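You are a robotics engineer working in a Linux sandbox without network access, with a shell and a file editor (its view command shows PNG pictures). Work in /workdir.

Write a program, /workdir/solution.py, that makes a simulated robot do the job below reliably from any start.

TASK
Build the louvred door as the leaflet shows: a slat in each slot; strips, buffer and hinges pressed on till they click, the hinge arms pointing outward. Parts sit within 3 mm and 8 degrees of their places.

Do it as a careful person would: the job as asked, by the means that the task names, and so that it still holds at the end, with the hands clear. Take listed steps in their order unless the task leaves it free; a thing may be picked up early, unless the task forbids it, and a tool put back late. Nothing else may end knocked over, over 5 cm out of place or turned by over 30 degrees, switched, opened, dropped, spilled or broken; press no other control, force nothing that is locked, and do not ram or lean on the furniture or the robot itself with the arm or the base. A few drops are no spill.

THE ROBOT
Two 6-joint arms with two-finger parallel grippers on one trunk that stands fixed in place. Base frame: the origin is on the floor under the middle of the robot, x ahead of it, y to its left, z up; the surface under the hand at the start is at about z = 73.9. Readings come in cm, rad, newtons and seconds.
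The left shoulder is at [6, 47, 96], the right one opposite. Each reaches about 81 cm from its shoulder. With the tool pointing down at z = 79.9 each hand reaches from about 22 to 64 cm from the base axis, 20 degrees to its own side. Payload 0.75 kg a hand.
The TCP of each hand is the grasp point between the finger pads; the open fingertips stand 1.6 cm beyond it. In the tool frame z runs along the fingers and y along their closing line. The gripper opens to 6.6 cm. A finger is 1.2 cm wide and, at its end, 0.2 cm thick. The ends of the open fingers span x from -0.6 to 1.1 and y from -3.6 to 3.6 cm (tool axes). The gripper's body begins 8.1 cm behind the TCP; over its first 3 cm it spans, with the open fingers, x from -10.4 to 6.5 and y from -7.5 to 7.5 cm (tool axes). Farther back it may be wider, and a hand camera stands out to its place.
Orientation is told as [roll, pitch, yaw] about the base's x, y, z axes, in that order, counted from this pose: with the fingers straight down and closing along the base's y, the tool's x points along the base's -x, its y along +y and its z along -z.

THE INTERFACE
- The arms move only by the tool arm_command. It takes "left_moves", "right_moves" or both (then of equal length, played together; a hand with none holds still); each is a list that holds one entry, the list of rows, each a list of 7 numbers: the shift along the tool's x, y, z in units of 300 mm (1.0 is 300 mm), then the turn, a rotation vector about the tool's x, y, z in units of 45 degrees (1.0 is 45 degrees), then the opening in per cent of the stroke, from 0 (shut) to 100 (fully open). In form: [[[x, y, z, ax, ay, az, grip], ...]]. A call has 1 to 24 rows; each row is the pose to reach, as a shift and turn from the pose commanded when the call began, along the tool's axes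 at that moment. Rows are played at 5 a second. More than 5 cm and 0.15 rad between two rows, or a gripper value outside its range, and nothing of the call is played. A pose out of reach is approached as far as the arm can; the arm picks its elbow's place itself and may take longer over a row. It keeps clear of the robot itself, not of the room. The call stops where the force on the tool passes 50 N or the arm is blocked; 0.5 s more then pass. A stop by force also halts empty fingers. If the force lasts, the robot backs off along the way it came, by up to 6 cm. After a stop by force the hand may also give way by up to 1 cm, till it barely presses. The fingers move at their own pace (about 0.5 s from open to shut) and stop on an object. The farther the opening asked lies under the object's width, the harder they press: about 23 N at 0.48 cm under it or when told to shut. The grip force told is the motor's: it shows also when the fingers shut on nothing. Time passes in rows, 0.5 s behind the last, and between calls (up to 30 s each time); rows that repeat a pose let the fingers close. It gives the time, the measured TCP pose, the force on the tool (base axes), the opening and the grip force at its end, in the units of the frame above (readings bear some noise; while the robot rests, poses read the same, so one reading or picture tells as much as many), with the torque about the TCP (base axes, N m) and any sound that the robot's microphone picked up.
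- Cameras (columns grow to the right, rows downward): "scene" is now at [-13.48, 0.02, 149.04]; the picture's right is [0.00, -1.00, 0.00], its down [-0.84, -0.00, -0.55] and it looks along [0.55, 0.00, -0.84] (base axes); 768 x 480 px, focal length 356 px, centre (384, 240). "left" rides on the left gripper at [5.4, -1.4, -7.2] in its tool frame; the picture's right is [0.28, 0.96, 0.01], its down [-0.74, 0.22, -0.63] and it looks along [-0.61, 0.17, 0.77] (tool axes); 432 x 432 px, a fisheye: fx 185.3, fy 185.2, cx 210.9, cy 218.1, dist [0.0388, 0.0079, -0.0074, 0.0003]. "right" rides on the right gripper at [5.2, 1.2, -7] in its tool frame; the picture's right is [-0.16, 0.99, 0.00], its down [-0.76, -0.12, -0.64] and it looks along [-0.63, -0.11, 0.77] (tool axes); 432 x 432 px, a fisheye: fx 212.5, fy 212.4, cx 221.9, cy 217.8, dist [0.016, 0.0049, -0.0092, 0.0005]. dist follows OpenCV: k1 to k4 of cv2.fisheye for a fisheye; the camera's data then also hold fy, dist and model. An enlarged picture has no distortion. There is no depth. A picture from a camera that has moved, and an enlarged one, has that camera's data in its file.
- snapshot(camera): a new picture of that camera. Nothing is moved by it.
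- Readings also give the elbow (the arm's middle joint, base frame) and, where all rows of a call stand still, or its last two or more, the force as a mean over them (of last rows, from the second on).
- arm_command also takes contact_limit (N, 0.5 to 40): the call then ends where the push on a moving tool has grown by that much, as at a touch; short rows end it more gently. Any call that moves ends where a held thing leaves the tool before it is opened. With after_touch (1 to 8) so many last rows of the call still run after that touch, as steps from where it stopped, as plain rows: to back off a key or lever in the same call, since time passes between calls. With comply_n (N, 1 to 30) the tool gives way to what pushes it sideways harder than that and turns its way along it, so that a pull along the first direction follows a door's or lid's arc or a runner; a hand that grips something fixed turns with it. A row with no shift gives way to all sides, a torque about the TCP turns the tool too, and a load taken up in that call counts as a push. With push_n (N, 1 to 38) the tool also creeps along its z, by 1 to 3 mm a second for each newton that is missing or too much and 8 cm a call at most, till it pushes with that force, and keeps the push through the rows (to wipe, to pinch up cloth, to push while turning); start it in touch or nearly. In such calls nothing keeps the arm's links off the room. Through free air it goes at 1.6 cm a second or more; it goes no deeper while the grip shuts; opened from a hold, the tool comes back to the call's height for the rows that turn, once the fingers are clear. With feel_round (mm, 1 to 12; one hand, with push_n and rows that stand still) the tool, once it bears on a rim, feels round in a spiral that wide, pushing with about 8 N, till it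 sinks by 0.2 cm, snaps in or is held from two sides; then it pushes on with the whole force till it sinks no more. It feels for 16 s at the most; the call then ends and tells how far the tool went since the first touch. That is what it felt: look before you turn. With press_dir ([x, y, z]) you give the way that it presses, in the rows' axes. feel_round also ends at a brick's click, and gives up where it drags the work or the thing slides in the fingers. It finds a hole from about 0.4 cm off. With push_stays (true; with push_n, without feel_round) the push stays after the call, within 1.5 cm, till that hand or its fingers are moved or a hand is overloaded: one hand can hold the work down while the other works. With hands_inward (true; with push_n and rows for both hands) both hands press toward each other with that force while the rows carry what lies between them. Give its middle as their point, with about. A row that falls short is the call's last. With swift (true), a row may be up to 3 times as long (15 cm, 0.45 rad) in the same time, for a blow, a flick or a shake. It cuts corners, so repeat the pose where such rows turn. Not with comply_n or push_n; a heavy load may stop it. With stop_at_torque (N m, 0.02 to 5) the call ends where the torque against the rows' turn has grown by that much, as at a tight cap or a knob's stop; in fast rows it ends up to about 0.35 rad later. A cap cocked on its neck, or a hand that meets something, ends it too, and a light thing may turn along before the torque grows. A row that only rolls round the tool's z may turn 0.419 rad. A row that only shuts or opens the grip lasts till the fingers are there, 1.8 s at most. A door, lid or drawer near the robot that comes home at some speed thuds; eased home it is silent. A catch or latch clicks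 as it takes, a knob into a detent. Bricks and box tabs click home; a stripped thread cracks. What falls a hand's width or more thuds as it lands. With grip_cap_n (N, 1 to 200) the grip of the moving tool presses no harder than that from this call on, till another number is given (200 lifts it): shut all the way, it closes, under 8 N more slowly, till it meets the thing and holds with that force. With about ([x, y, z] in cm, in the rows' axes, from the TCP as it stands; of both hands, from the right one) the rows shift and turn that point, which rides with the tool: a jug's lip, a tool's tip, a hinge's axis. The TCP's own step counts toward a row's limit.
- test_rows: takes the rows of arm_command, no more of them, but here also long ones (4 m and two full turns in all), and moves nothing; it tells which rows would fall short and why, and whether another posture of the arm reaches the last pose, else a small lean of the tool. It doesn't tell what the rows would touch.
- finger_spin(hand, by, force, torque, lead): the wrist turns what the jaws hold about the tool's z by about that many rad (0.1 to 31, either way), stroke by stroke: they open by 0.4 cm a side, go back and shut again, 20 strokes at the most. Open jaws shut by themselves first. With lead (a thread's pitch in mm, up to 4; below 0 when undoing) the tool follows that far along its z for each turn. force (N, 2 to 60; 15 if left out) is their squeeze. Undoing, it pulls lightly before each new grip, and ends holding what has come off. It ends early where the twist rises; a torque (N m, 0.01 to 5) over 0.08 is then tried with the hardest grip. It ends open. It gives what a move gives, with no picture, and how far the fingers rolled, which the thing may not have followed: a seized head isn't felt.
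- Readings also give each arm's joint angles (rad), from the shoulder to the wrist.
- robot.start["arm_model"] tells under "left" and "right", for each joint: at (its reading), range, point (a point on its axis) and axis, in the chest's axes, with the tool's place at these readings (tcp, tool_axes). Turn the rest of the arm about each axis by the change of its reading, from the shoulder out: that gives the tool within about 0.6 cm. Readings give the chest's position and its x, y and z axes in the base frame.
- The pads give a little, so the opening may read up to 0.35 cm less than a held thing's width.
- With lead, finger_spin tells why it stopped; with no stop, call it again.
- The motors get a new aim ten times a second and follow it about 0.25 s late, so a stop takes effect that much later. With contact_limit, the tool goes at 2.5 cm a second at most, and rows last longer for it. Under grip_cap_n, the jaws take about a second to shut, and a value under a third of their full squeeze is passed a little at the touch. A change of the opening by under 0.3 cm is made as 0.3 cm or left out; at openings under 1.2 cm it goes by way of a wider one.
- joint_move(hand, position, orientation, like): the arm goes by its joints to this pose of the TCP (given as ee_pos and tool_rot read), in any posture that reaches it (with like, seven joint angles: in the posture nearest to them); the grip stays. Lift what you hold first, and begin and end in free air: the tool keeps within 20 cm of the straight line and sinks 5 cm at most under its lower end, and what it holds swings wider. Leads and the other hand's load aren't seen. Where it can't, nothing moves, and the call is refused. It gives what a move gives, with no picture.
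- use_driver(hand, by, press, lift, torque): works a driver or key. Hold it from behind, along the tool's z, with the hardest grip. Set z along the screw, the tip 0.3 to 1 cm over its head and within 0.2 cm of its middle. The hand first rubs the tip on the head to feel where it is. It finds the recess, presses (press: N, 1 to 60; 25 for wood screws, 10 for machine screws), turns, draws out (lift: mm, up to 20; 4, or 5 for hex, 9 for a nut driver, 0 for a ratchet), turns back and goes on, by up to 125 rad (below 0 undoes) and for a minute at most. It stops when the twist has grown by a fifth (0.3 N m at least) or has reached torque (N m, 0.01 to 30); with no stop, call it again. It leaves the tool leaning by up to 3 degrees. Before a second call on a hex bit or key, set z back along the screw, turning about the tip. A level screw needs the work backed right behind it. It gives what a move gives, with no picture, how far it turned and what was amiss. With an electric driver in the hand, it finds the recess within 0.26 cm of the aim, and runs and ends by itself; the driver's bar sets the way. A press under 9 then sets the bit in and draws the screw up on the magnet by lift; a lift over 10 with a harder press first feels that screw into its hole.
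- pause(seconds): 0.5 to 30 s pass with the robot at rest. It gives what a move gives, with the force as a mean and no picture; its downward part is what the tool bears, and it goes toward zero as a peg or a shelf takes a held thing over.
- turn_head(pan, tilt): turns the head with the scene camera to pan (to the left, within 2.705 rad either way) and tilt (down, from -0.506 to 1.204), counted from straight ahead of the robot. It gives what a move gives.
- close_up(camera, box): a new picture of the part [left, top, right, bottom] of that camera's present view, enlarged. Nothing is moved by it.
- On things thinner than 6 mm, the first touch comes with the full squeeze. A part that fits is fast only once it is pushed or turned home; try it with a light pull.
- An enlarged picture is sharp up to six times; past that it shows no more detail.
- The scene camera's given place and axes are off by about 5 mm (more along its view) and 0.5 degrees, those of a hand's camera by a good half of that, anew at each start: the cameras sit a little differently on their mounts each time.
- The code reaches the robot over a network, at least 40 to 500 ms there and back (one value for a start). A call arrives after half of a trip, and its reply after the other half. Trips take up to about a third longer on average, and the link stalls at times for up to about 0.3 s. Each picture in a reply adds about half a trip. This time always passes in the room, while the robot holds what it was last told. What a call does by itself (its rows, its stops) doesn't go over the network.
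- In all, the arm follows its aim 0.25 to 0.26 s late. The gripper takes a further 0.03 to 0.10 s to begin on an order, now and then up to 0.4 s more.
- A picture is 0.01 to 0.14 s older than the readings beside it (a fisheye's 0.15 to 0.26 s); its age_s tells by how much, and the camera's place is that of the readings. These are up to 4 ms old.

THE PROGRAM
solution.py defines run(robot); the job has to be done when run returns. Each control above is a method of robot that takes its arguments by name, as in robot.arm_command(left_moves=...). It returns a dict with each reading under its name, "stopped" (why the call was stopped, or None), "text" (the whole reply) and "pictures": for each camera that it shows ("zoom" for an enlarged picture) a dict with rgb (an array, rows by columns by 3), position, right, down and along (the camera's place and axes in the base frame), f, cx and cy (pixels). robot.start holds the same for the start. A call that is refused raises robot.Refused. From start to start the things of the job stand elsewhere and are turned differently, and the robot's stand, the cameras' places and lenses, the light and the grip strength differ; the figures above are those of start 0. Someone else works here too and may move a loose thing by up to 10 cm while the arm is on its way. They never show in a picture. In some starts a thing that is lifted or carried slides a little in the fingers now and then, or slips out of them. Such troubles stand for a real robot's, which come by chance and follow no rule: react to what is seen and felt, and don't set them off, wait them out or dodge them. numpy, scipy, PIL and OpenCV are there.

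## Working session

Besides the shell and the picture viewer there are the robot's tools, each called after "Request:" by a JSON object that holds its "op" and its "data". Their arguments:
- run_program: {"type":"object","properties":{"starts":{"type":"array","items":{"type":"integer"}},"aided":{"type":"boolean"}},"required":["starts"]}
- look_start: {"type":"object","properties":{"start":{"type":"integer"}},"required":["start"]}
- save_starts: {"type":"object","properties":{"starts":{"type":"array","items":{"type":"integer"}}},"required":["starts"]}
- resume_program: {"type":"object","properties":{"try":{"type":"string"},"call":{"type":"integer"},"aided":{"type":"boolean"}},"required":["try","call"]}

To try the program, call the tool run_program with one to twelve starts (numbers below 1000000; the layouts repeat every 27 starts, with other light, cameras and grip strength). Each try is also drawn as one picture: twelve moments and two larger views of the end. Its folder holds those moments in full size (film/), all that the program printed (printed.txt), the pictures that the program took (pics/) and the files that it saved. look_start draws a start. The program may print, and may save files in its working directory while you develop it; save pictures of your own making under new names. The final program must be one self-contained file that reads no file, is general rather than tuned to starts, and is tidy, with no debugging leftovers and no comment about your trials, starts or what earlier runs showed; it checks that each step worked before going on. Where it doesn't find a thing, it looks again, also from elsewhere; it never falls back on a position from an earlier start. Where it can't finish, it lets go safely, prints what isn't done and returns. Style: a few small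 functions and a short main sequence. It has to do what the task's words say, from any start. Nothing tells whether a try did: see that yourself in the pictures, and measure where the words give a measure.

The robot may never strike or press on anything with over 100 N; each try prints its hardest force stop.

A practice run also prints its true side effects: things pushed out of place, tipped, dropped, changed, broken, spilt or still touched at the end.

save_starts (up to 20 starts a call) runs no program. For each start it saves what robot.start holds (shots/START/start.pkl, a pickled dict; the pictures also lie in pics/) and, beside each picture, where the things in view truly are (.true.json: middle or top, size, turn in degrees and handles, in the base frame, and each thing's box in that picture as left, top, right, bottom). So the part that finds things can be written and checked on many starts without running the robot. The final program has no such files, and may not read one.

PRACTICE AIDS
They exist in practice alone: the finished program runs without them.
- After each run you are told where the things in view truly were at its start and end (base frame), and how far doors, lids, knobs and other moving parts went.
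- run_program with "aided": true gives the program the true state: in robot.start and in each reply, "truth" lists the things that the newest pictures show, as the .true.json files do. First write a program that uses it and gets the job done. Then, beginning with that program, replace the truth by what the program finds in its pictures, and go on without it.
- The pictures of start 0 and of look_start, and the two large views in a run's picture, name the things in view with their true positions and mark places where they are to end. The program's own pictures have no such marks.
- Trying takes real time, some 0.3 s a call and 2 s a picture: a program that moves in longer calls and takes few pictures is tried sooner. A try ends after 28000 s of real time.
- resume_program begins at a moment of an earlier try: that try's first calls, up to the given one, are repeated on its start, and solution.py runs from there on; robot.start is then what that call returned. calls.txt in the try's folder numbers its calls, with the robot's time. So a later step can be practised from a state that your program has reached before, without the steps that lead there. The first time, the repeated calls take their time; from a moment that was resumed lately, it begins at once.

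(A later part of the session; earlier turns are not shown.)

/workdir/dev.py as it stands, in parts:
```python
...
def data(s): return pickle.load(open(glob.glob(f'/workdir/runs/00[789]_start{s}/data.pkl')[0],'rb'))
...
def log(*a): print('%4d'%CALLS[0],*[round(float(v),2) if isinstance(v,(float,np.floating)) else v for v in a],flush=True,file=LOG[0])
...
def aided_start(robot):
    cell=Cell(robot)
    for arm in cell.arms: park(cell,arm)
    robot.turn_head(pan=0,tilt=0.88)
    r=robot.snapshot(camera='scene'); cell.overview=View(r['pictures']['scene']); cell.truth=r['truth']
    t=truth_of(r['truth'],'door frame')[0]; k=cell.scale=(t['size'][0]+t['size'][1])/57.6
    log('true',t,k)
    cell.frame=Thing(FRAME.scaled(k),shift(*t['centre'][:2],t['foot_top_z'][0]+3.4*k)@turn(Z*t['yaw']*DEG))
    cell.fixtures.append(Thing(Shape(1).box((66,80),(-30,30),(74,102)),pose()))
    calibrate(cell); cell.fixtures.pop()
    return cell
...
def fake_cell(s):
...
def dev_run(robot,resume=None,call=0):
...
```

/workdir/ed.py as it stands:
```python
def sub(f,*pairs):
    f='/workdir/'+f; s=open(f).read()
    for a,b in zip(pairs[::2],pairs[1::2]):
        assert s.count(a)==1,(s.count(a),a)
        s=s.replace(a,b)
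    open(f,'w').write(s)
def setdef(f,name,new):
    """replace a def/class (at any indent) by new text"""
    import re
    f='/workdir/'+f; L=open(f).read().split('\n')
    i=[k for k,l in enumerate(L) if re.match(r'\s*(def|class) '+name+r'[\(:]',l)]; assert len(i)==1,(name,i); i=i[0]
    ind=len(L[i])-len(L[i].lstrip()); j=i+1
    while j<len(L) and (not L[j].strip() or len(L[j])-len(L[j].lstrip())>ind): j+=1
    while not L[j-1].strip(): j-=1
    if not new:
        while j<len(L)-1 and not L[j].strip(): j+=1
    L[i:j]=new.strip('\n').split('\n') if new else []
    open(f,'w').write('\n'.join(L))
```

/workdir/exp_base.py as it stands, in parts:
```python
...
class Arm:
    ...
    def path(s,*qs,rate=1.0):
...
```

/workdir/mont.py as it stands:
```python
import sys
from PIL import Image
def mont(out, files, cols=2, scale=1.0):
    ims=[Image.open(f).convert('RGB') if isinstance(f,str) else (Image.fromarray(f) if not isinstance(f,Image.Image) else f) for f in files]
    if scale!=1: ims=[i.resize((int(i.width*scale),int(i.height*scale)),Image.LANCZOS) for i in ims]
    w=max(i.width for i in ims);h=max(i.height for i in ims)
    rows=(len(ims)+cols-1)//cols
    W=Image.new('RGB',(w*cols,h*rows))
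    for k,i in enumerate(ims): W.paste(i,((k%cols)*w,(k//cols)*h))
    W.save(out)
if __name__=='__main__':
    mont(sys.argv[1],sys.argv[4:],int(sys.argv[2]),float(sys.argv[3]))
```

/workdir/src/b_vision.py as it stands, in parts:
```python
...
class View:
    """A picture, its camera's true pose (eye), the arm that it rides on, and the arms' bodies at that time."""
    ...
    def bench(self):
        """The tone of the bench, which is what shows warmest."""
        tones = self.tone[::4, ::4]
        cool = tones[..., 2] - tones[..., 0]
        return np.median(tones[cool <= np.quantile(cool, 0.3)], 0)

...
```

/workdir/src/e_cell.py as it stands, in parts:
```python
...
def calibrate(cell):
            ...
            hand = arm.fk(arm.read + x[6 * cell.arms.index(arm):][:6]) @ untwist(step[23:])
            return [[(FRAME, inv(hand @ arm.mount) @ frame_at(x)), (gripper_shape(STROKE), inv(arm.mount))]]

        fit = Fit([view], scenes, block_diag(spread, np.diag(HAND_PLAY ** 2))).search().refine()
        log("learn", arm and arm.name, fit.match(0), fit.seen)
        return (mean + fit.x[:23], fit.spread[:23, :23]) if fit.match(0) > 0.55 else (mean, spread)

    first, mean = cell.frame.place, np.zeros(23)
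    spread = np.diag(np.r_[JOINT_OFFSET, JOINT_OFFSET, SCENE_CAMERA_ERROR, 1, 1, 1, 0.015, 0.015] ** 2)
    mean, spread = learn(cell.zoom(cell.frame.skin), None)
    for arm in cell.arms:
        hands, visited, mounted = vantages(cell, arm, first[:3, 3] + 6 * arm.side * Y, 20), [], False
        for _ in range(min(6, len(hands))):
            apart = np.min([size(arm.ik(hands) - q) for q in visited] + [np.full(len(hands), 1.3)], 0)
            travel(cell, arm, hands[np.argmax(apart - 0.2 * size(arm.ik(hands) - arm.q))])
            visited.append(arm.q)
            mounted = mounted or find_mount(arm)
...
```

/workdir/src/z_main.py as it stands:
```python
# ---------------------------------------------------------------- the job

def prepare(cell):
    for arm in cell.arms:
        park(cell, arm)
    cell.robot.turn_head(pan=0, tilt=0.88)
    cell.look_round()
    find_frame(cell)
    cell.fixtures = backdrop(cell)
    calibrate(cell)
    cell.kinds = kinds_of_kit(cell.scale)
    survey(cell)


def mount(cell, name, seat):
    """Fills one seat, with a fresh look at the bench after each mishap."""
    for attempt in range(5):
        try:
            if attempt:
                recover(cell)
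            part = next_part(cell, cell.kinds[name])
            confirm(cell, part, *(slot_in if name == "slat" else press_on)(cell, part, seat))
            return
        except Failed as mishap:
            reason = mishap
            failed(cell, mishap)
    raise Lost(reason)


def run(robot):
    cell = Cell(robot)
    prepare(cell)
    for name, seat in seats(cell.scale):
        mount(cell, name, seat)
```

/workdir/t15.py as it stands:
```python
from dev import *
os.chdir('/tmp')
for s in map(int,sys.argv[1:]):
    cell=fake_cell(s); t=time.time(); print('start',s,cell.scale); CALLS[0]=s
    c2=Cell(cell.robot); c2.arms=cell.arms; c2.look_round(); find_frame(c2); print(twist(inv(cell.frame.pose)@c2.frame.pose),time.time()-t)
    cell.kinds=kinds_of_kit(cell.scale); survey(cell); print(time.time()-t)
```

```bash
cd /workdir && sed -i "s/Thing(FRAME.scaled(k)/Thing('frame',FRAME.scaled(k)/" dev.py && python t15.py 3 4 10 12
```

```text
start 3 0.9357638888888888
   3 frame [0.22, 0.28, 0.29, 0.29, 0.3, 0.3, 0.32, 0.39, 0.81] 0.96
[ 1.326 -0.002 -0.952  0.     0.     0.002] 2.5298614501953125
   3 find racked slat 8 ['*94', '*94', '*89', '*86', '*86', '*85', '*84', '*84', '66', '64', '64', '63'] [40.1 28.1 77.2] [41.3 25.5 77.2]
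   3 find slat 0 []
   3 find strip 2 ['*78', '*77', '75', '73', '72', '71'] [ 32.  -27.4  74.9] [ 32.3 -20.   74.9]
   3 find hinge 2 ['*79', '*70', '43', '43', '40', '40'] [ 48.6 -39.5  75.9] [ 38.1 -46.5  75.9]
   3 find buffer 1 ['*72', '62', '40', '30', '26'] [ 35.7 -15.2  75.7]
   3 find holder 1 ['*73', '65', '62', '60', '54'] [ 28.8 -37.1  75.7]
9.39900255203247
start 4 0.9687499999999999
   4 frame [0.24, 0.24, 0.25, 0.25, 0.26, 0.27, 0.27, 0.85, 0.85] 0.99
[ 0.614  0.053 -1.164  0.     0.     0.012] 2.0716195106506348
   4 find racked slat 8 ['*89', '*88', '*87', '*86', '*84', '*83', '*79', '77', '*76', '73', '70', '68'] [29.5 35.7 77.4] [27.5 37.9 77.4]
   4 find slat 0 []
   4 find strip 2 ['*87', '*84', '61', '55', '54', '52'] [ 45.  -28.9  75. ] [ 43.3 -21.1  75. ]
   4 find hinge 2 ['*77', '*67', '38', '34', '33', '26'] [ 63.3 -23.3  76.1] [ 41.6 -45.8  76.1]
   4 find buffer 1 ['*67', '45', '30', '28', '24'] [ 67.8 -38.2  75.8]
   4 find holder 1 ['*77', '58', '58', '56', '55'] [ 46.7 -36.1  75.8]
8.675770044326782
start 10 1.0434027777777777
  10 frame [0.24, 0.24, 0.25, 0.25, 0.26, 0.26, 0.27, 0.27, 0.82] 1.05
[-0.585  0.303 -0.278  0.     0.     0.003] 2.3080389499664307
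  10 find racked slat 8 ['*88', '*87', '*87', '*87', '*86', '*86', '*85', '*76', '47', '46', '44', '44'] [36.2 37.2 76.7] [37.6 43.3 76.7]
  10 find slat 0 []
  10 find strip 2 ['*78', '*74', '43', '41', '41', '40'] [ 49.6 -22.9  74.2] [ 47.7 -28.3  74.2]
  10 find hinge 2 ['*66', '*65', '46', '45', '39', '37'] [ 29.5 -23.   75.4] [ 65.  -38.5  75.4]
  10 find buffer 1 ['31', '31', '25', '21', '21']
  10 find holder 1 ['*77', '60', '59', '59', '54'] [ 43.7 -39.3  77.9]
8.81401252746582
start 12 1.0607638888888888
  12 frame [0.19, 0.23, 0.26, 0.28, 0.28, 0.28, 0.31, 0.35, 0.86] 1.06
[-0.398  0.596 -0.437  0.     0.     0.006] 2.055819511413574
  12 find racked slat 8 ['*89', '*84', '*80', '*80', '*80', '*80', '*79', '*76', '44', '44', '44', '43'] [48.5 28.1 76.8] [48.6 31.3 76.8]
  12 find slat 0 []
  12 find strip 2 ['*83', '*74', '59', '47', '46', '41'] [ 70.2 -20.5  74.3] [ 50.9 -23.5  74.3]
  12 find hinge 2 ['*71', '*63', '43', '40', '40', '39'] [ 33.8 -31.8  76.1] [ 44.5 -44.5  75.5]
  12 find buffer 1 ['*62', '58', '46', '26', '23'] [ 54.5 -16.2  75.2]
  12 find holder 1 ['*78', '67', '60', '59', '57'] [ 51.7 -33.9  75.1]
9.05210566520691
```

```bash
cd /workdir && python - <<'E'
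from ed import *
sub('src/e_cell.py','1, 1, 1, 0.015, 0.015]','1.5, 1.2, 1.2, 0.015, 0.025]')
E
cat > solution.py <<'E'
import sys; sys.path.insert(0,'/workdir')
import dev
def run(robot): dev.dev_run(robot)
E
cp solution.py sol_dev.py
```

```text
(no output)
```

Request:
{"op": "run_program", "data": {"starts": [0,1,2,3,5,6], "aided": true}}

```text
start 0: the program ran to its end; ended at 1326 s after 797 calls; force stops 0; side effects: lv hinge0 is still touched; picture: runs/021_start0/film.png
truly, at the start (base frame, cm): door frame middle [45.3, -2.9, 76.2], turned -101.0 degrees; louvre slat middle [59.4, 41.8, 76.4], turned 0.0 degrees; louvre slat middle [58.7, 38.8, 76.4], turned 0.0 degrees; louvre slat middle [58.0, 35.8, 76.4], turned 0.0 degrees; louvre slat middle [57.3, 32.8, 76.4], turned 0.0 degrees; louvre slat middle [56.6, 29.8, 76.4], turned 0.0 degrees; louvre slat middle [56.0, 26.7, 76.4], turned 0.0 degrees; louvre slat middle [55.3, 23.7, 76.4], turned 0.0 degrees; louvre slat middle [54.6, 20.7, 76.4], turned 0.0 degrees; cover strip middle [39.6, -25.6, 74.7], turned -4.0 degrees; cover strip middle [60.8, -25.3, 74.7], turned -90.0 degrees; door hinge middle [49.0, -43.2, 75.3], turned 126.0 degrees; door hinge middle [33.1, -43.4, 76.0], turned 67.0 degrees; door buffer middle [40.3, -43.6, 74.7], turned -177.0 degrees; hinge holder middle [42.4, -34.7, 74.8], turned -97.0 degrees; slat rack middle [57.0, 31.3, 74.9], turned -103.0 degrees
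truly, at the end (base frame, cm): door frame middle [45.4, -2.9, 76.2], turned -101.0 degrees; louvre slat middle [47.3, 7.7, 75.8], turned 79.0 degrees; louvre slat middle [46.9, 4.6, 75.8], turned 79.0 degrees; louvre slat middle [46.1, 1.6, 75.8], turned 79.0 degrees; louvre slat middle [45.7, -1.5, 75.8], turned 79.0 degrees; louvre slat middle [45.0, -4.5, 75.8], turned 79.0 degrees; louvre slat middle [44.5, -7.5, 75.8], turned 79.0 degrees; louvre slat middle [44.0, -10.6, 75.8], turned 79.0 degrees; louvre slat middle [43.3, -13.6, 75.8], turned 79.0 degrees; cover strip middle [53.3, -4.4, 78.3], turned -101.0 degrees; cover strip middle [37.5, -1.4, 78.3], turned -101.0 degrees; door hinge middle [59.7, 5.9, 81.1], turned -100.0 degrees; door hinge middle [33.1, -43.4, 76.0], turned 67.0 degrees; door buffer middle [40.3, -43.6, 74.7], turned -177.0 degrees; leaflet middle [76.7, -11.6, 87.2], turned -100.0 degrees; slat rack middle [57.0, 31.2, 74.9], turned -103.0 degrees
701 FAILED the frame is not where it should be
725 FAILED the frame is not where it should be
749 FAILED the frame is not where it should be
773 FAILED the frame is not where it should be
797 FAILED the frame is not where it should be
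LOST the frame is not where it should be
seated 10 real 1010 cpu 105

start 1: the program ran to its end; ended at 378 s after 223 calls; force stops 0; side effects: lv slat7 is still touched; picture: runs/021_start1/film.png
truly, at the start (base frame, cm): door frame middle [39.7, 12.3, 76.3], turned 0.0 degrees; louvre slat middle [37.9, 53.0, 76.5], turned 100.0 degrees; louvre slat middle [38.4, 50.1, 76.5], turned 100.0 degrees; louvre slat middle [38.9, 47.2, 76.5], turned 100.0 degrees; louvre slat middle [39.5, 44.3, 76.5], turned 100.0 degrees; louvre slat middle [40.0, 41.4, 76.5], turned 100.0 degrees; louvre slat middle [40.5, 38.4, 76.5], turned 100.0 degrees; louvre slat middle [41.0, 35.5, 76.5], turned 100.0 degrees; louvre slat middle [41.5, 32.6, 76.5], turned 100.0 degrees; cover strip middle [43.2, -12.5, 74.9], turned 0.0 degrees; cover strip middle [41.2, -34.8, 74.9], turned -178.0 degrees; door hinge middle [70.3, -20.5, 76.2], turned -125.0 degrees; door hinge middle [50.4, -5.0, 75.5], turned -58.0 degrees; door buffer middle [35.3, -3.2, 74.9], turned 112.0 degrees; slat rack middle [39.7, 42.8, 75.1], turned -80.0 degrees; hinge holder middle [40.9, -28.7, 75.0], turned -87.0 degrees
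truly, at the end (base frame, cm): door frame middle [39.7, 12.3, 76.3], turned 0.0 degrees; louvre slat middle [37.9, 53.0, 76.5], turned 100.0 degrees; louvre slat middle [38.4, 50.1, 76.5], turned 100.0 degrees; louvre slat middle [39.0, 47.2, 76.5], turned 100.0 degrees; louvre slat middle [39.5, 44.3, 76.5], turned 100.0 degrees; louvre slat middle [40.0, 41.4, 76.5], turned 100.0 degrees; louvre slat middle [40.5, 38.4, 76.5], turned 100.0 degrees; louvre slat middle [41.0, 35.5, 76.5], turned 100.0 degrees; louvre slat middle [53.2, 12.7, 80.2], turned 0.0 degrees; cover strip middle [43.2, -12.5, 74.9], turned 0.0 degrees; cover strip middle [41.2, -34.8, 74.9], turned -178.0 degrees; door hinge middle [70.3, -20.5, 76.2], turned -125.0 degrees; door hinge middle [50.4, -5.0, 75.5], turned -58.0 degrees; door buffer middle [35.3, -3.2, 74.9], turned 112.0 degrees; leaflet middle [71.4, 11.0, 88.1], turned -95.0 degrees; slat rack middle [39.7, 42.8, 75.1], turned -80.0 degrees
125 FAILED the frame is not where it should be
150 FAILED the frame is not where it should be
174 FAILED the frame is not where it should be
199 FAILED the frame is not where it should be
223 FAILED the frame is not where it should be
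LOST the frame is not where it should be
seated 0 real 306 cpu 50

start 2: the program crashed; ended at 14 s after 10 calls; force stops 0; side effects: none; picture: runs/021_start2/film.png
truly, at the start (base frame, cm): door frame middle [44.5, -3.1, 77.3], turned -87.0 degrees; louvre slat middle [31.9, 42.9, 77.5], turned 122.0 degrees; louvre slat middle [33.6, 40.1, 77.5], turned 122.0 degrees; louvre slat middle [35.3, 37.4, 77.5], turned 122.0 degrees; louvre slat middle [37.0, 34.7, 77.5], turned 122.0 degrees; louvre slat middle [38.7, 32.0, 77.5], turned 122.0 degrees; louvre slat middle [40.4, 29.3, 77.5], turned 122.0 degrees; louvre slat middle [42.1, 26.5, 77.5], turned 122.0 degrees; louvre slat middle [43.8, 23.8, 77.5], turned 122.0 degrees; cover strip middle [47.5, -26.1, 75.8], turned 0.0 degrees; cover strip middle [45.9, -45.7, 75.8], turned -1.0 degrees; door hinge middle [69.5, -34.6, 77.1], turned -86.0 degrees; door hinge middle [51.2, -31.3, 76.4], turned -94.0 degrees; door buffer middle [33.8, -30.8, 75.7], turned 35.0 degrees; slat rack middle [37.9, 33.3, 76.0], turned -58.0 degrees; hinge holder middle [46.8, -37.3, 75.8], turned -86.0 degrees
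truly, at the end (base frame, cm): door frame middle [44.5, -3.1, 77.3], turned -87.0 degrees; louvre slat middle [31.9, 42.9, 77.5], turned 122.0 degrees; louvre slat middle [33.6, 40.1, 77.5], turned 122.0 degrees; louvre slat middle [35.3, 37.4, 77.5], turned 122.0 degrees; louvre slat middle [37.0, 34.7, 77.5], turned 122.0 degrees; louvre slat middle [38.7, 32.0, 77.5], turned 122.0 degrees; louvre slat middle [40.4, 29.3, 77.5], turned 122.0 degrees; louvre slat middle [42.1, 26.5, 77.5], turned 122.0 degrees; louvre slat middle [43.8, 23.8, 77.5], turned 122.0 degrees; cover strip middle [47.5, -26.1, 75.8], turned 0.0 degrees; cover strip middle [45.9, -45.7, 75.8], turned -1.0 degrees; door hinge middle [69.5, -34.6, 77.1], turned -86.0 degrees; door hinge middle [51.2, -31.3, 76.4], turned -94.0 degrees; door buffer middle [33.8, -30.8, 75.7], turned 35.0 degrees; corner post middle [29.9, 75.6, 82.2], turned -73.0 degrees; cupboard top middle [38.3, 61.1, 78.2], turned -173.0 degrees
Traceback (most recent call last):
  File "solution.py", line 3, in run
    def run(robot): dev.dev_run(robot)
                    ~~~~~~~~~~~^^^^^^^
  File "/workdir/dev.py", line 146, in dev_run
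    else: cell=Cell(robot); prepare(cell)
                            ~~~~~~~^^^^^^
  File "/workdir/src/z_main.py", line 8, in prepare
    find_frame(cell)
    ~~~~~~~~~~^^^^^^
  File "/workdir/src/g_find.py", line 181, in find_frame
    raise Failed("the door frame is not to be seen")
dev.Failed: the door frame is not to be seen

start 3: the program ran to its end; ended at 1953 s after 1084 calls; force stops 1, the hardest at 50 N; side effects: none; picture: runs/021_start3/film.png
truly, at the start (base frame, cm): door frame middle [38.6, 0.6, 77.0], turned -16.0 degrees; louvre slat middle [36.1, 35.6, 77.2], turned 81.0 degrees; louvre slat middle [37.4, 33.1, 77.2], turned 81.0 degrees; louvre slat middle [38.7, 30.6, 77.2], turned 81.0 degrees; louvre slat middle [39.9, 28.1, 77.2], turned 81.0 degrees; louvre slat middle [41.2, 25.6, 77.2], turned 81.0 degrees; louvre slat middle [42.4, 23.1, 77.2], turned 81.0 degrees; louvre slat middle [43.7, 20.5, 77.2], turned 81.0 degrees; louvre slat middle [45.0, 18.0, 77.2], turned 81.0 degrees; cover strip middle [32.3, -19.9, 75.7], turned -10.0 degrees; cover strip middle [32.1, -27.4, 75.7], turned -21.0 degrees; door hinge middle [39.4, -45.4, 76.9], turned -50.0 degrees; door hinge middle [49.0, -40.9, 76.9], turned -166.0 degrees; door buffer middle [35.4, -15.2, 75.7], turned -98.0 degrees; hinge holder middle [29.0, -37.2, 75.7], turned -99.0 degrees; slat rack middle [40.5, 26.8, 75.9], turned -63.0 degrees
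truly, at the end (base frame, cm): door frame middle [38.7, 0.6, 77.0], turned -15.0 degrees; louvre slat middle [29.2, 3.2, 76.6], turned -15.0 degrees; louvre slat middle [31.9, 2.5, 76.6], turned -15.0 degrees; louvre slat middle [34.6, 1.8, 76.6], turned -15.0 degrees; louvre slat middle [37.3, 1.0, 76.6], turned 165.0 degrees; louvre slat middle [40.0, 0.2, 76.6], turned 165.0 degrees; louvre slat middle [42.8, -0.5, 76.6], turned 165.0 degrees; louvre slat middle [45.5, -1.2, 76.6], turned 165.0 degrees; louvre slat middle [48.2, -1.9, 76.6], turned -15.0 degrees; cover strip middle [36.7, -6.4, 78.9], turned 165.0 degrees; cover strip middle [40.6, 7.6, 79.0], turned -15.0 degrees; door hinge middle [39.4, -45.4, 76.9], turned -50.0 degrees; door hinge middle [49.0, -40.9, 76.9], turned -166.0 degrees; door buffer middle [35.4, -15.2, 75.7], turned -98.0 degrees; leg plate middle [40.7, -76.4, 76.8], turned -100.0 degrees; leg plate middle [33.8, -75.3, 76.8], turned -100.0 degrees
110 FAILED the frame is not where it should be
141 FAILED the frame is not where it should be
166 FAILED the frame is not where it should be
585 FAILED the right arm stopped: stopped in row 1 (right hand): the force on the tool passed its limit at 50 N (the read
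718 FAILED the strip has not clicked
821 FAILED no hand can get at the strip
925 FAILED no hand can get at the strip
LOST a strip is nowhere to be seen
seated 9 real 1414 cpu 188

start 5: the program ran to its end; ended at 1342 s after 841 calls; force stops 0; side effects: none; picture: runs/021_start5/film.png
truly, at the start (base frame, cm): door frame middle [41.3, 8.8, 76.3], turned -175.0 degrees; louvre slat middle [45.5, 56.3, 76.5], turned 105.0 degrees; louvre slat middle [46.3, 53.5, 76.5], turned 105.0 degrees; louvre slat middle [47.0, 50.8, 76.5], turned 105.0 degrees; louvre slat middle [47.8, 48.1, 76.5], turned 105.0 degrees; louvre slat middle [48.5, 45.3, 76.5], turned 105.0 degrees; louvre slat middle [49.2, 42.6, 76.5], turned 105.0 degrees; louvre slat middle [50.0, 39.9, 76.5], turned 105.0 degrees; louvre slat middle [50.7, 37.1, 76.5], turned 105.0 degrees; cover strip middle [53.9, -9.9, 75.0], turned -174.0 degrees; cover strip middle [49.8, -14.9, 75.0], turned 4.0 degrees; door hinge middle [49.2, -23.1, 76.7], turned -86.0 degrees; door hinge middle [51.0, -31.9, 76.2], turned 137.0 degrees; door buffer middle [66.8, -22.8, 75.0], turned 30.0 degrees; slat rack middle [48.1, 46.7, 75.2], turned -75.0 degrees; hinge holder middle [44.9, -23.4, 75.0], turned -86.0 degrees
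truly, at the end (base frame, cm): door frame middle [41.4, 8.8, 76.3], turned -175.0 degrees; louvre slat middle [51.2, 9.6, 75.9], turned -175.0 degrees; louvre slat middle [48.4, 9.3, 75.9], turned -175.0 degrees; louvre slat middle [45.6, 9.2, 75.9], turned -175.0 degrees; louvre slat middle [42.7, 8.9, 75.9], turned -175.0 degrees; louvre slat middle [39.9, 8.6, 75.9], turned -175.0 degrees; louvre slat middle [37.1, 8.4, 75.9], turned -175.0 degrees; louvre slat middle [34.3, 8.1, 75.9], turned -175.0 degrees; louvre slat middle [31.5, 7.9, 75.9], turned -175.0 degrees; cover strip middle [40.7, 16.1, 78.2], turned 5.0 degrees; cover strip middle [42.0, 1.4, 78.2], turned 5.0 degrees; door hinge middle [49.2, -23.1, 76.7], turned -86.0 degrees; door hinge middle [52.2, -1.6, 78.3], turned -174.0 degrees; leg plate middle [62.4, -60.2, 76.1], turned -82.0 degrees; plinth clip middle [55.9, -61.3, 76.3], turned -81.0 degrees; leg plate middle [69.3, -59.2, 76.1], turned -82.0 degrees
208 FAILED the slat is not where it should be
339 FAILED the slat is not where it should be
LOST a hinge is nowhere to be seen
seated 11 real 1069 cpu 228

start 6: the program ran to its end; ended at 599 s after 387 calls; force stops 0; side effects: lv slat4 is still touched; picture: runs/021_start6/film.png
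truly, at the start (base frame, cm): door frame middle [38.4, -6.8, 76.6], turned -80.0 degrees; louvre slat middle [37.8, 40.9, 76.8], turned 101.0 degrees; louvre slat middle [38.4, 37.8, 76.8], turned 101.0 degrees; louvre slat middle [39.0, 34.7, 76.8], turned 101.0 degrees; louvre slat middle [39.6, 31.6, 76.8], turned 101.0 degrees; louvre slat middle [40.3, 28.5, 76.8], turned 101.0 degrees; louvre slat middle [40.9, 25.4, 76.8], turned 101.0 degrees; louvre slat middle [41.5, 22.3, 76.8], turned 101.0 degrees; louvre slat middle [42.1, 19.1, 76.8], turned 101.0 degrees; cover strip middle [50.4, -27.2, 75.2], turned 10.0 degrees; cover strip middle [50.6, -48.6, 75.2], turned 11.0 degrees; door hinge middle [64.9, -35.8, 75.8], turned 2.0 degrees; door hinge middle [66.8, -29.3, 76.5], turned 77.0 degrees; door buffer middle [53.3, -32.9, 75.1], turned -57.0 degrees; hinge holder middle [48.7, -41.7, 75.2], turned -78.0 degrees; slat rack middle [39.9, 30.0, 75.4], turned -79.0 degrees
truly, at the end (base frame, cm): door frame middle [38.4, -6.8, 76.6], turned -80.0 degrees; louvre slat middle [38.0, 39.5, 76.8], turned 98.0 degrees; louvre slat middle [38.7, 36.4, 76.8], turned 99.0 degrees; louvre slat middle [39.3, 33.3, 76.8], turned 100.0 degrees; louvre slat middle [40.0, 30.1, 76.8], turned 100.0 degrees; louvre slat middle [37.0, -0.4, 95.2], turned 94.0 degrees; louvre slat middle [39.3, -11.5, 76.2], turned 100.0 degrees; louvre slat middle [39.8, -14.6, 76.2], turned 100.0 degrees; louvre slat middle [40.4, -17.7, 76.2], turned 100.0 degrees; cover strip middle [50.4, -27.2, 75.2], turned 10.0 degrees; cover strip middle [50.6, -48.6, 75.2], turned 11.0 degrees; door hinge middle [64.9, -35.8, 75.8], turned 2.0 degrees; door buffer middle [53.3,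 -32.9, 75.1], turned -57.0 degrees; slat rack middle [40.3, 28.6, 75.4], turned -78.0 degrees; hinge holder middle [48.7, -41.7, 75.2], turned -78.0 degrees; leaflet middle [74.5, 5.5, 88.0], turned -83.0 degrees
265 FAILED the slat is not where it should be
297 FAILED the slat is not between the right fingers
327 FAILED the slat is not where it should be
357 FAILED the slat is not where it should be
387 FAILED the slat is not where it should be
LOST the slat is not where it should be
seated 3 real 492 cpu 65
```

```bash
cd /workdir && cat > lg.sh <<'E'
# lg.sh RUN from to [width]
awk -v a=$2 -v b=$3 '$1>=a && $1<=b' runs/$1/log.txt | grep -v "  truth" | sed -E 's/ +/ /g; s/0\.([0-9])/.\1/g; s/\[ /[/g' | cut -c1-${4:-170}
E
sh lg.sh 021_start2 0 20; sh lg.sh 021_start0 699 701; sh lg.sh 021_start1 123 125;  sh lg.sh 021_start3 108 110; sh lg.sh 021_start5 190 208; sh lg.sh 021_start6 245 297; python mont.py v/a.png 1 .55 runs/021_start0/f0701_hover.jpg runs/021_start5/f0208*.jpg runs/021_start6/f0265*.jpg
```

```text
 10 frame [.27, .29, .3, .31, .31, .31, .31, .32, .33] 1.09
 701 look hover 0 103/136 82/93 12/26 91/101 like .33 .16 [-.046 .005 .06 -.002 .019 -.002] [-.004 -.005 -.002 -0. -.001 .001]
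 701 FAILED the frame is not where it should be
 125 look hover 1 82/109 45/50 37/39 48/62 like .45 .07 [-.061 -.003 -.006 .005 -0. -.002] [.025 .008 -.018 .001 -0. 0. ]
 125 FAILED the frame is not where it should be
 110 look hover 1 105/130 87/101 56/66 144/154 like .59 .25 [-.003 -.001 .003 -.001 -0. 0. ] [-.006 .003 .007 -0. 0. -0. ]
 110 FAILED the frame is not where it should be
 194 look pick 1 90/100 106/115 like .88 [.086 -.132 -.039 -.001 -.003 0. ]
 198 err 0 [-.148 -.055 -.235 .002 -.006 0. ]
 199 closed .45 .6
 203 look lifted 1 62/68 81/93 like .67 [.153 -.004 .046 -.01 .003 .001]
 205 err 5.15 [.176 .085 .131 -.001 .007 -.008]
 208 look hover 1 65/69 234/276 273/310 like .19 .49 [-.023 .002 .025 -.003 -.008 .001] [-.021 -.003 -.002 0. .002 -0. ]
 208 FAILED the slat is not where it should be
 247 look pick 1 86/114 39/92 like .34 [.867 -.704 .083 -.012 -.01 .012]
 251 err 0 [.088 -.153 .064 .006 .001 .008]
 252 closed .54 .6
 256 look lifted 1 57/67 88/98 like .54 [.042 -.15 .816 .015 .02 -.008]
 256 swap w.6 at [0. 0. .8] z[0. 0. -1.] x[-0. -1. -0.]
 265 look meet 2 57/76 87/121 14/42 like .1 [-.628 .025 .725 .029 .021 -.004]
 265 FAILED the slat is not where it should be
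 277 frame [.29, .3, .92] 1.04
 284 find racked slat 4 ['*92', '*89', '*88', '*87', '51', '47', '47', '46'] [4.4 29.3 76.3] [39.2 35.5 76.3]
 284 find slat 0 []
 284 find strip 2 ['*74', '*68', '64', '42', '41', '41'] [5.1 -27.5 73.9] [77.4 27.8 75.5]
 284 find hinge 2 ['*80', '*65', '45', '43', '43', '42'] [68. -3.1 75. ] [64.6 -38. 75.6]
 284 find buffer 1 ['*86', '39', '33', '28', '27'] [52.5 -33.3 74.7]
 284 find holder 1 ['*80', '67', '61', '60', '60'] [48.3 -41.7 74.7]
 284 swap w.6 at [0. 0. .8] z[0. 0. -1.] x[-0. -1. -0.]
 293 look meet 3 58/84 70/130 29/42 like .33 [-.258 .035 .636 -.065 .045 -.004]
 296 err 0 [.235 .146 .064 -.003 .004 .002]
 297 closed .0 .6
 297 FAILED the slat is not between the right fingers
```

View /workdir/v/a.png

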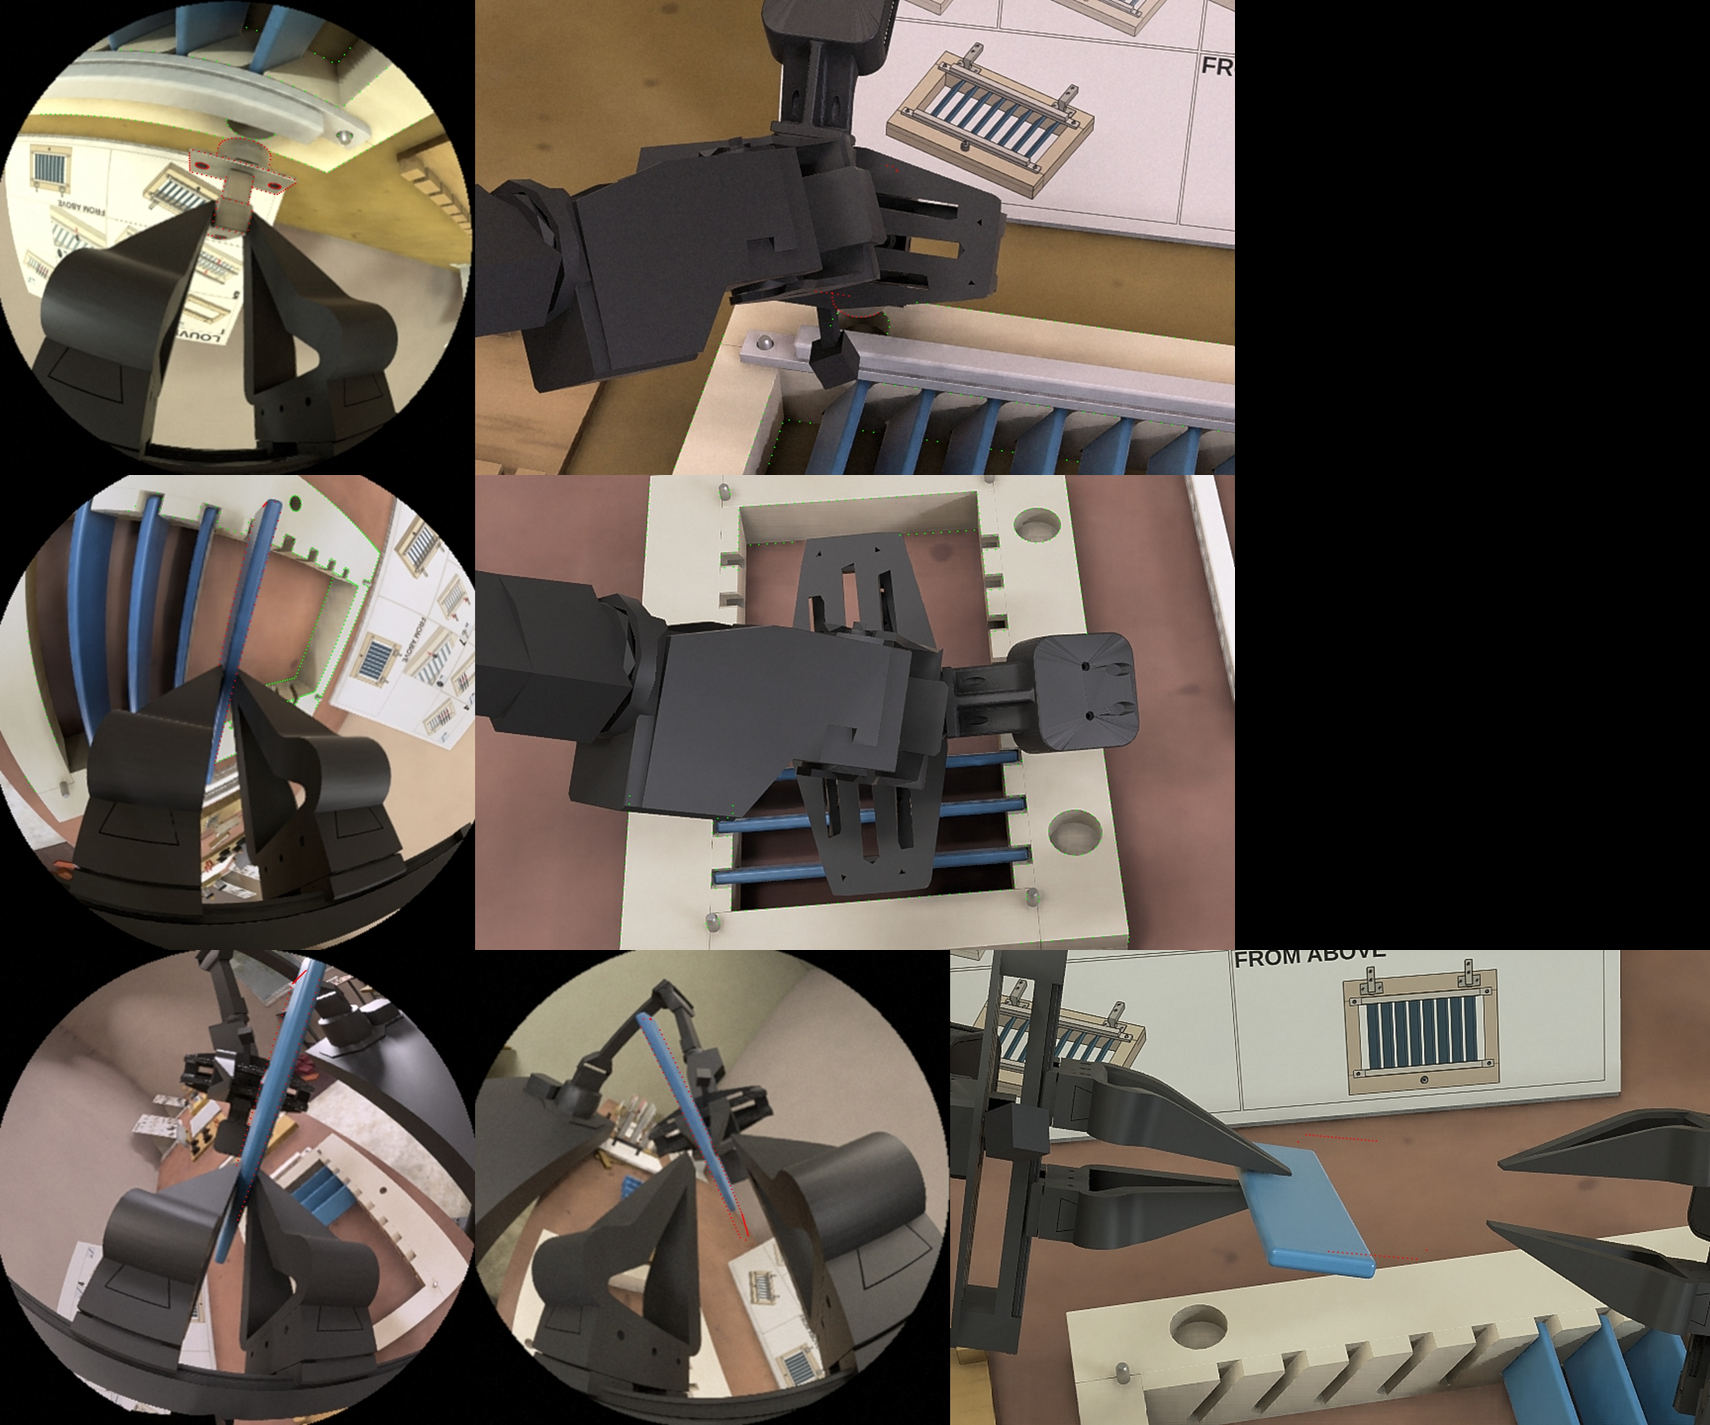

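```bash
cd /workdir && sed -i 's/s\/0\\.(\[0-9\])\/.\\1\/g/s\/\\b0\\.([0-9])\/.\\1\/g/' lg.sh && sh lg.sh 021_start3 545 585 150; sh lg.sh 021_start3 700 718 150 | tail -8; grep -n "find hinge" runs/021_start5/log.txt | head -8; ls runs/021_start5/*about* | head -8 | tr '\n' ' '; ls runs/021_start2/pics | tr '\n' ' '
```

```text
 546 err 5.12 [-.33 -.193 .353 -.007 -.005 -.003]
 549 look hover 1 81/117 117/135 103/123 304/378 like .54 .62 [.257 -.002 -.081 .005 -.024 -.002] [.001 -0. -.008 0. -0. -0. ]
 551 err 4.12 [.23 .089 -.121 -0. .002 -.001]
 554 look hover 0 83/117 116/135 118/123 307/379 like .52 .55 [.003 -.006 -.002 .007 -.001 -.001] [-.001 -0. .002 -0. 0. -0. ]
 555 err 3.67 [-.071 -.051 .185 -.003 .001 .002]
 556 rel 3.02 [.012 .034 3.122 -.002 0. -.002] [17.9 -19.1 -6.5]
 557 rel 2.32 [-.045 -.001 2.466 0. 0. -.002] [16.5 -18.9 -6.8]
 560 look in 0 78/107 113/132 91/113 313/386 like .59 .56 [.013 -.001 .006 -.002 .002 -.004] [-.007 .011 .01 -0. .001 0. ]
 560 misfit 2.42 [-.015 .014 2.412 -.001 .009 -0. ]
 560 depth [1.3 1.6]
 566 look seated 1 72/80 183/206 78/79 299/372 like .73 .59 [.031 -.008 -.066 -.002 -.01 .001] [-.015 -.005 .002 0. 0. 0. ]
 566 misfit .11 [.078 .013 -.033 -0. -.011 .001]
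 566 ===== strip 8
 575 find strip 1 ['*69', '69', '69', '63', '63'] [32.7 -19.8 74.9]
 575 pick right w1.4 at [0. 0. .8] z[0. 0. -1.] x[-0. -1. -0.] 1.38 0 [0. 0. 0.]
 580 look pick 0 181/236 97/116 like .68 [-.05 .015 -.003 -.006 -.008 .001]
 584 err 0 [-.049 .036 .053 -0. .002 .002]
 585 TEXT ['stopped in row 1 (right hand): the force on the tool passed its limit at 50 N (the readings are from after the stop); the commanded pose i
 585 FAILED the right arm stopped: stopped in row 1 (right hand): the force on the tool passed its limit at 50 N (the readings are from after the stop
 709 misfit .26 [-.005 -.067 .163 -.006 -.005 -.001]
 709 press 8 11.76 False
 710 press 16 18.59 False
 711 press 23 23.44 False
 712 press 29 30.19 False
 713 press 33 35.81 False
 714 press 36 41.79 False
 718 FAILED the strip has not clicked
19:  61 find hinge 2 ['*72', '*69', '37', '35', '33', '29'] [ 48.5 -23.7  75.1] [ 52.4 -31.3  75.1]
99: 225 find hinge 2 ['*72', '*69', '47', '34', '34', '33'] [ 48.5 -23.7  75.1] [ 52.4 -31.3  75.1]
164: 357 find hinge 2 ['*72', '*69', '37', '37', '35', '31'] [ 48.5 -23.7  75.1] [ 52.4 -31.3  75.1]
261: 566 find hinge 1 ['24', '20', '17', '16', '15']
262: 573 find hinge 1 ['41', '41', '19', '18', '17']
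263: 583 find hinge 1 ['11', '10', '8', '8', '5']
264: 592 find hinge 1 ['15', '13', '11', '11', '10']
265: 601 find hinge 1 ['38', '36', '33', '33', '32']
runs/021_start5/f0428_about.jpg runs/021_start5/f0500_about.jpg runs/021_start5/f0566_about.jpg runs/021_start5/f0573_about.jpg runs/021_start5/f0583_about.jpg runs/021_start5/f0592_about.jpg runs/021_start5/f0601_about.jpg runs/021_start5/f0612_about.jpg 000_left.json 000_left.png 000_right.json 000_right.png 000_scene.json 000_scene.png 005_scene.json 005_scene.png 006_zoom.json 006_zoom.png 007_zoom.json 007_zoom.png 008_zoom.json 008_zoom.png 009_zoom.json 009_zoom.png 010_zoom.json 010_zoom.png 011_zoom.json 011_zoom.png 
```

```bash
cd /workdir && grep -A1 "FAILED" runs/021_start3/log.txt | grep -E "^ (585|718) +truth" | grep -oE "\(' strip[^)]*\)"; sh lg.sh 021_start3 600 709 150 | grep -vE "find|err"| head -30; python - <<'E'
from mont import *
import glob
a=Image.open('runs/021_start3/f0580_pick.jpg'); b=Image.open('runs/021_start5/f0566_about.jpg'); c=Image.open('runs/021_start3/f0709_in.jpg')
mont('v/a.png',[a,b.resize((2246,624)),c],1,.55)
E
```

```text
(' strip', [32.3, -19.9, 75.7], -10.0, 0)
(' strip', [32.1, -27.4, 75.7], -21.0, 0)
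(' strip', [36.6, -6.3, 78.9], 165.0, 0)
(' strip', [40.4, 7.8, 79.0], -15.0, 0)
 609 pick right w1.4 at [0. 0. .8] z[0. 0. -1.] x[-0. -1. -0.] 1.43 0 [0. 0. 0.]
 614 look pick 1 184/238 95/114 like .68 [-.044 -.006 .003 -.016 -.013 .002]
 619 closed 1.19 1.4
 623 look lifted 0 111/161 96/138 like .4 [-.022 .069 -.087 .006 -.01 -.005]
 629 look hover 0 123/168 105/124 126/162 321/372 like .52 .69 [-.131 .042 -.045 .012 .017 .003] [-.018 -.02 .021 .001 .001 0. ]
 634 look hover 1 123/170 91/111 129/166 314/368 like .55 .68 [-.003 .038 -.018 .01 .001 .001] [-.009 -.003 .015 0. 0. 0. ]
 636 rel .9 [.136 -.098 .855 0. -.003 -.003] [1.7 3.2 2. ]
 637 rel .5 [.022 -.048 .695 -.003 .001 -.002] [1.6 2.3 4.5]
 638 rel .1 [.059 0. .459 -.001 -.002 -.003] [.6 1.3 7.1]
 641 look in 1 123/170 79/99 122/164 315/371 like .53 .63 [-.02 .029 .018 .016 .002 0. ] [.081 .027 -.001 .001 0. -0. ]
 641 misfit .52 [.031 .068 .437 -.005 -.009 -.003]
 641 press 8 7.02 False
 642 press 16 16.42 False
 643 TEXT ['heard: snap'] ['heard']
 643 press 23 25.77 True
 649 look seated 0 136/239 131/166 143/200 310/369 like .57 .66 [-.057 .095 -.025 .039 .01 .002] [.004 .002 .013 -0. -0. 0. ]
 649 misfit .37 [.073 .085 -.038 .02 -.035 .002]
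 649 ===== strip 9
 657 pick right w1.4 at [0. 2.3 .8] z[0. -.3 -1. ] x[-0. -1. .3] 7.3 0 [0. 0. 0.]
 662 look pick 0 184/251 157/186 like .71 [-.009 .072 .14 .01 -.008 -.001]
 667 closed 1.36 1.4
 671 look lifted 1 153/210 139/176 like .58 [.11 .017 .094 -.013 -.003 -.007]
 671 swap w1.4 at [0. -2.3 .8] z[0. .7 -.7] x[-0. -.7 -.7]
 679 look meet 0 131/182 150/205 201/313 like .61 [.097 .043 -.157 .007 .011 .005]
 683 closed 1.36 1.4
 690 look taken 3 41/71 150/246 200/304 like .59 [-.19 .013 -.25 .022 -.005 -.004]
 697 look hover 1 45/71 77/100 183/215 165/204 like .51 .43 [-.037 -.004 .016 .002 -.001 .002] [.009 0. .001 0. 0. .001]
 702 look hover 1 48/71 60/83 165/215 166/198 like .57 .48 [-.027 -.007 .022 .002 0. .004] [-.004 .014 .003 0. -0. .001]
 704 rel .9 [-.143 .039 1.002 .001 .003 -.003] [1. -3.4 4. ]
 705 rel .5 [-.003 .064 .359 -0. -.003 -.004] [1.1 -1.6 4.5]
```

View /workdir/v/a.png

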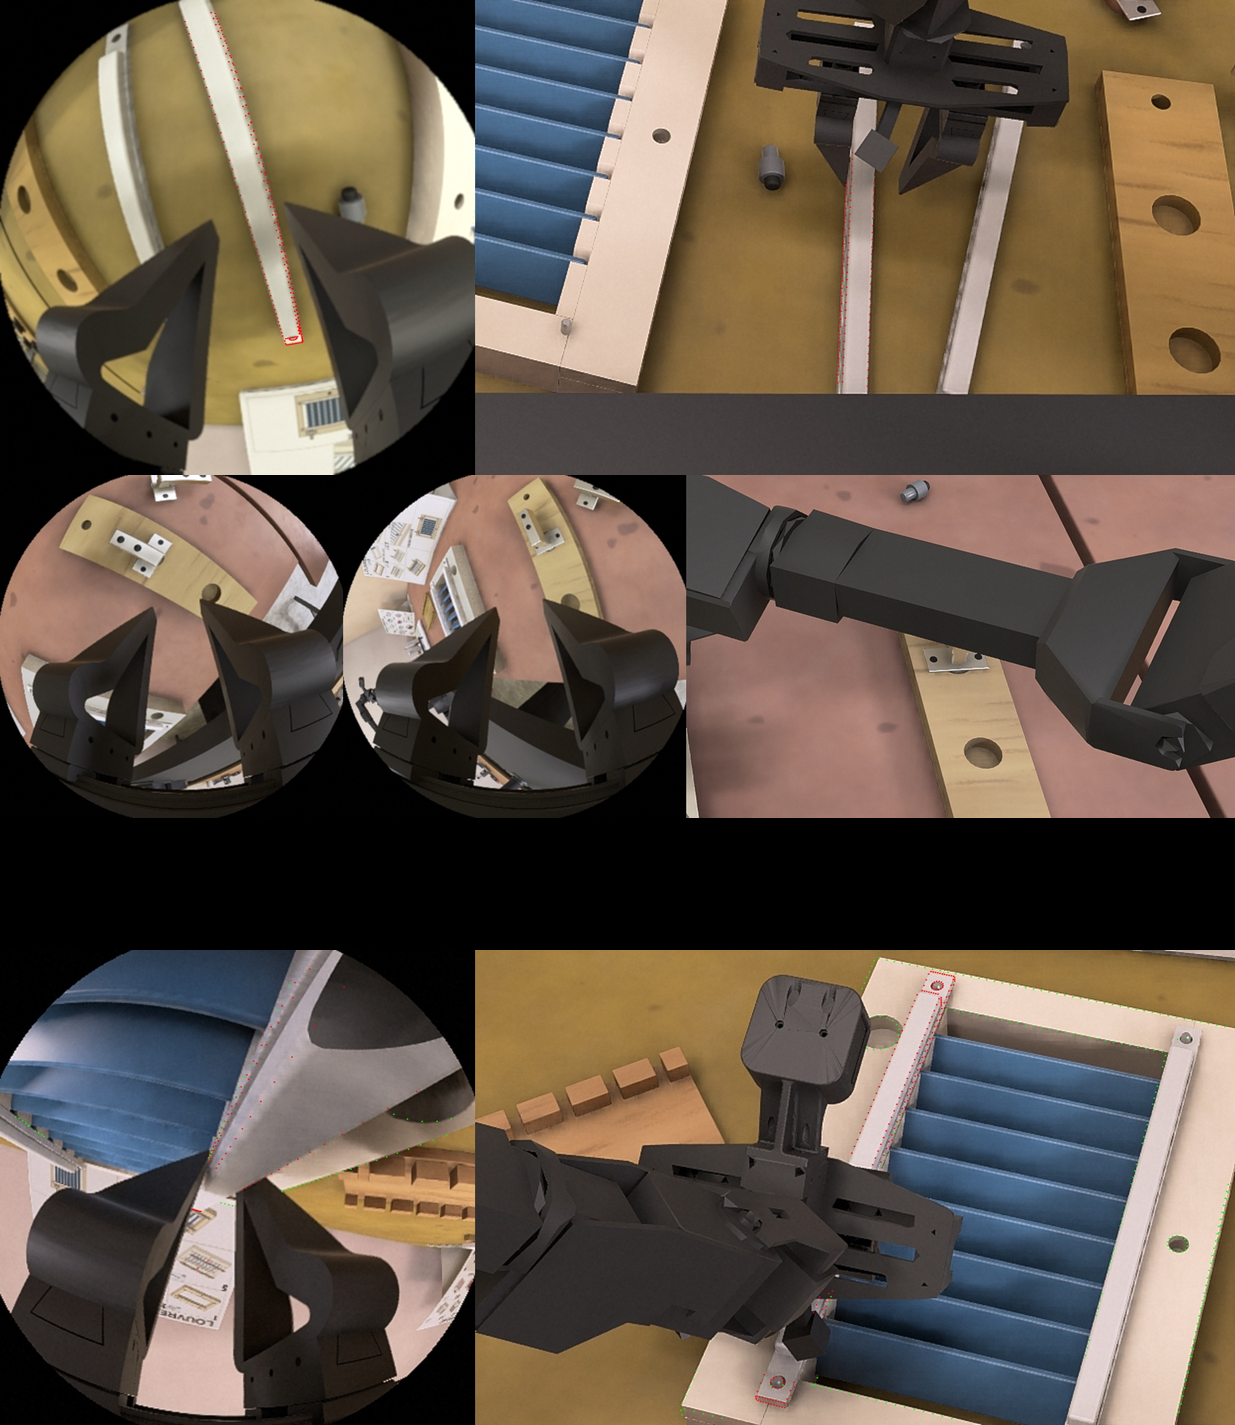

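```bash
cd /workdir && grep " 585 " runs/021_start3/log.txt | head -2 | cut -c1-420; sed -n 585,588p runs/021_start3/calls.txt | cut -c1-200; python - <<'E'
from dev import *
for s in (1,5):
    D=data(s); cell=fake_cell(s)
    h=D['hand'][0]; 
    out=[]
    for h in D['hand'][:10]:
        p=[x for x in (h.values() if isinstance(h,dict) else h) if isinstance(x,dict) and 'rgb' in x][0]; v=View(p)
        out.append(v.bench.round(2))
    print(np.array(out).T); print([View(p).bench.round(2) for p in cell.robot.pics[:6]])
E
```

```text
 585    TEXT ['stopped in row 1 (right hand): the force on the tool passed its limit at 50 N (the readings are from after the stop); the commanded pose is now the measured one'] []
 585 FAILED the right arm stopped: stopped in row 1 (right hand): the force on the tool passed its limit at 50 N (the readings are from after the stop); the commanded pose is now the measured one
585 968.9 s arm_command
586 970.4 s arm_command
587 971.9 s arm_command
588 974.1 s arm_command
[[5.04 5.18 5.18 5.05 5.18 5.18 5.12 5.14 5.07 5.15]
 [4.88 5.   5.01 4.9  5.01 5.01 4.96 4.98 4.91 4.98]
 [4.66 4.74 4.78 4.69 4.77 4.78 4.74 4.75 4.67 4.75]]
[array([5.19, 5.01, 4.7 ], dtype=float32), array([5.13, 4.96, 4.65], dtype=float32), array([5.1 , 4.93, 4.62], dtype=float32), array([5.09, 4.92, 4.63], dtype=float32), array([5.1 , 4.92, 4.63], dtype=float32), array([5.15, 4.97, 4.67], dtype=float32)]
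[[5.19 5.24 5.23 5.23 5.27 5.24 5.24 5.25 5.28 5.12]
 [5.01 5.02 5.01 5.01 5.05 5.04 5.02 5.03 5.07 4.95]
 [4.88 4.9  4.88 4.88 4.92 4.9  4.89 4.89 4.94 4.82]]
[array([5.27, 5.05, 4.97], dtype=float32), array([5.24, 5.02, 4.94], dtype=float32), array([5.21, 4.98, 4.9 ], dtype=float32), array([5.24, 5.01, 4.94], dtype=float32), array([5.24, 5.01, 4.93], dtype=float32), array([5.25, 5.03, 4.95], dtype=float32)]
```

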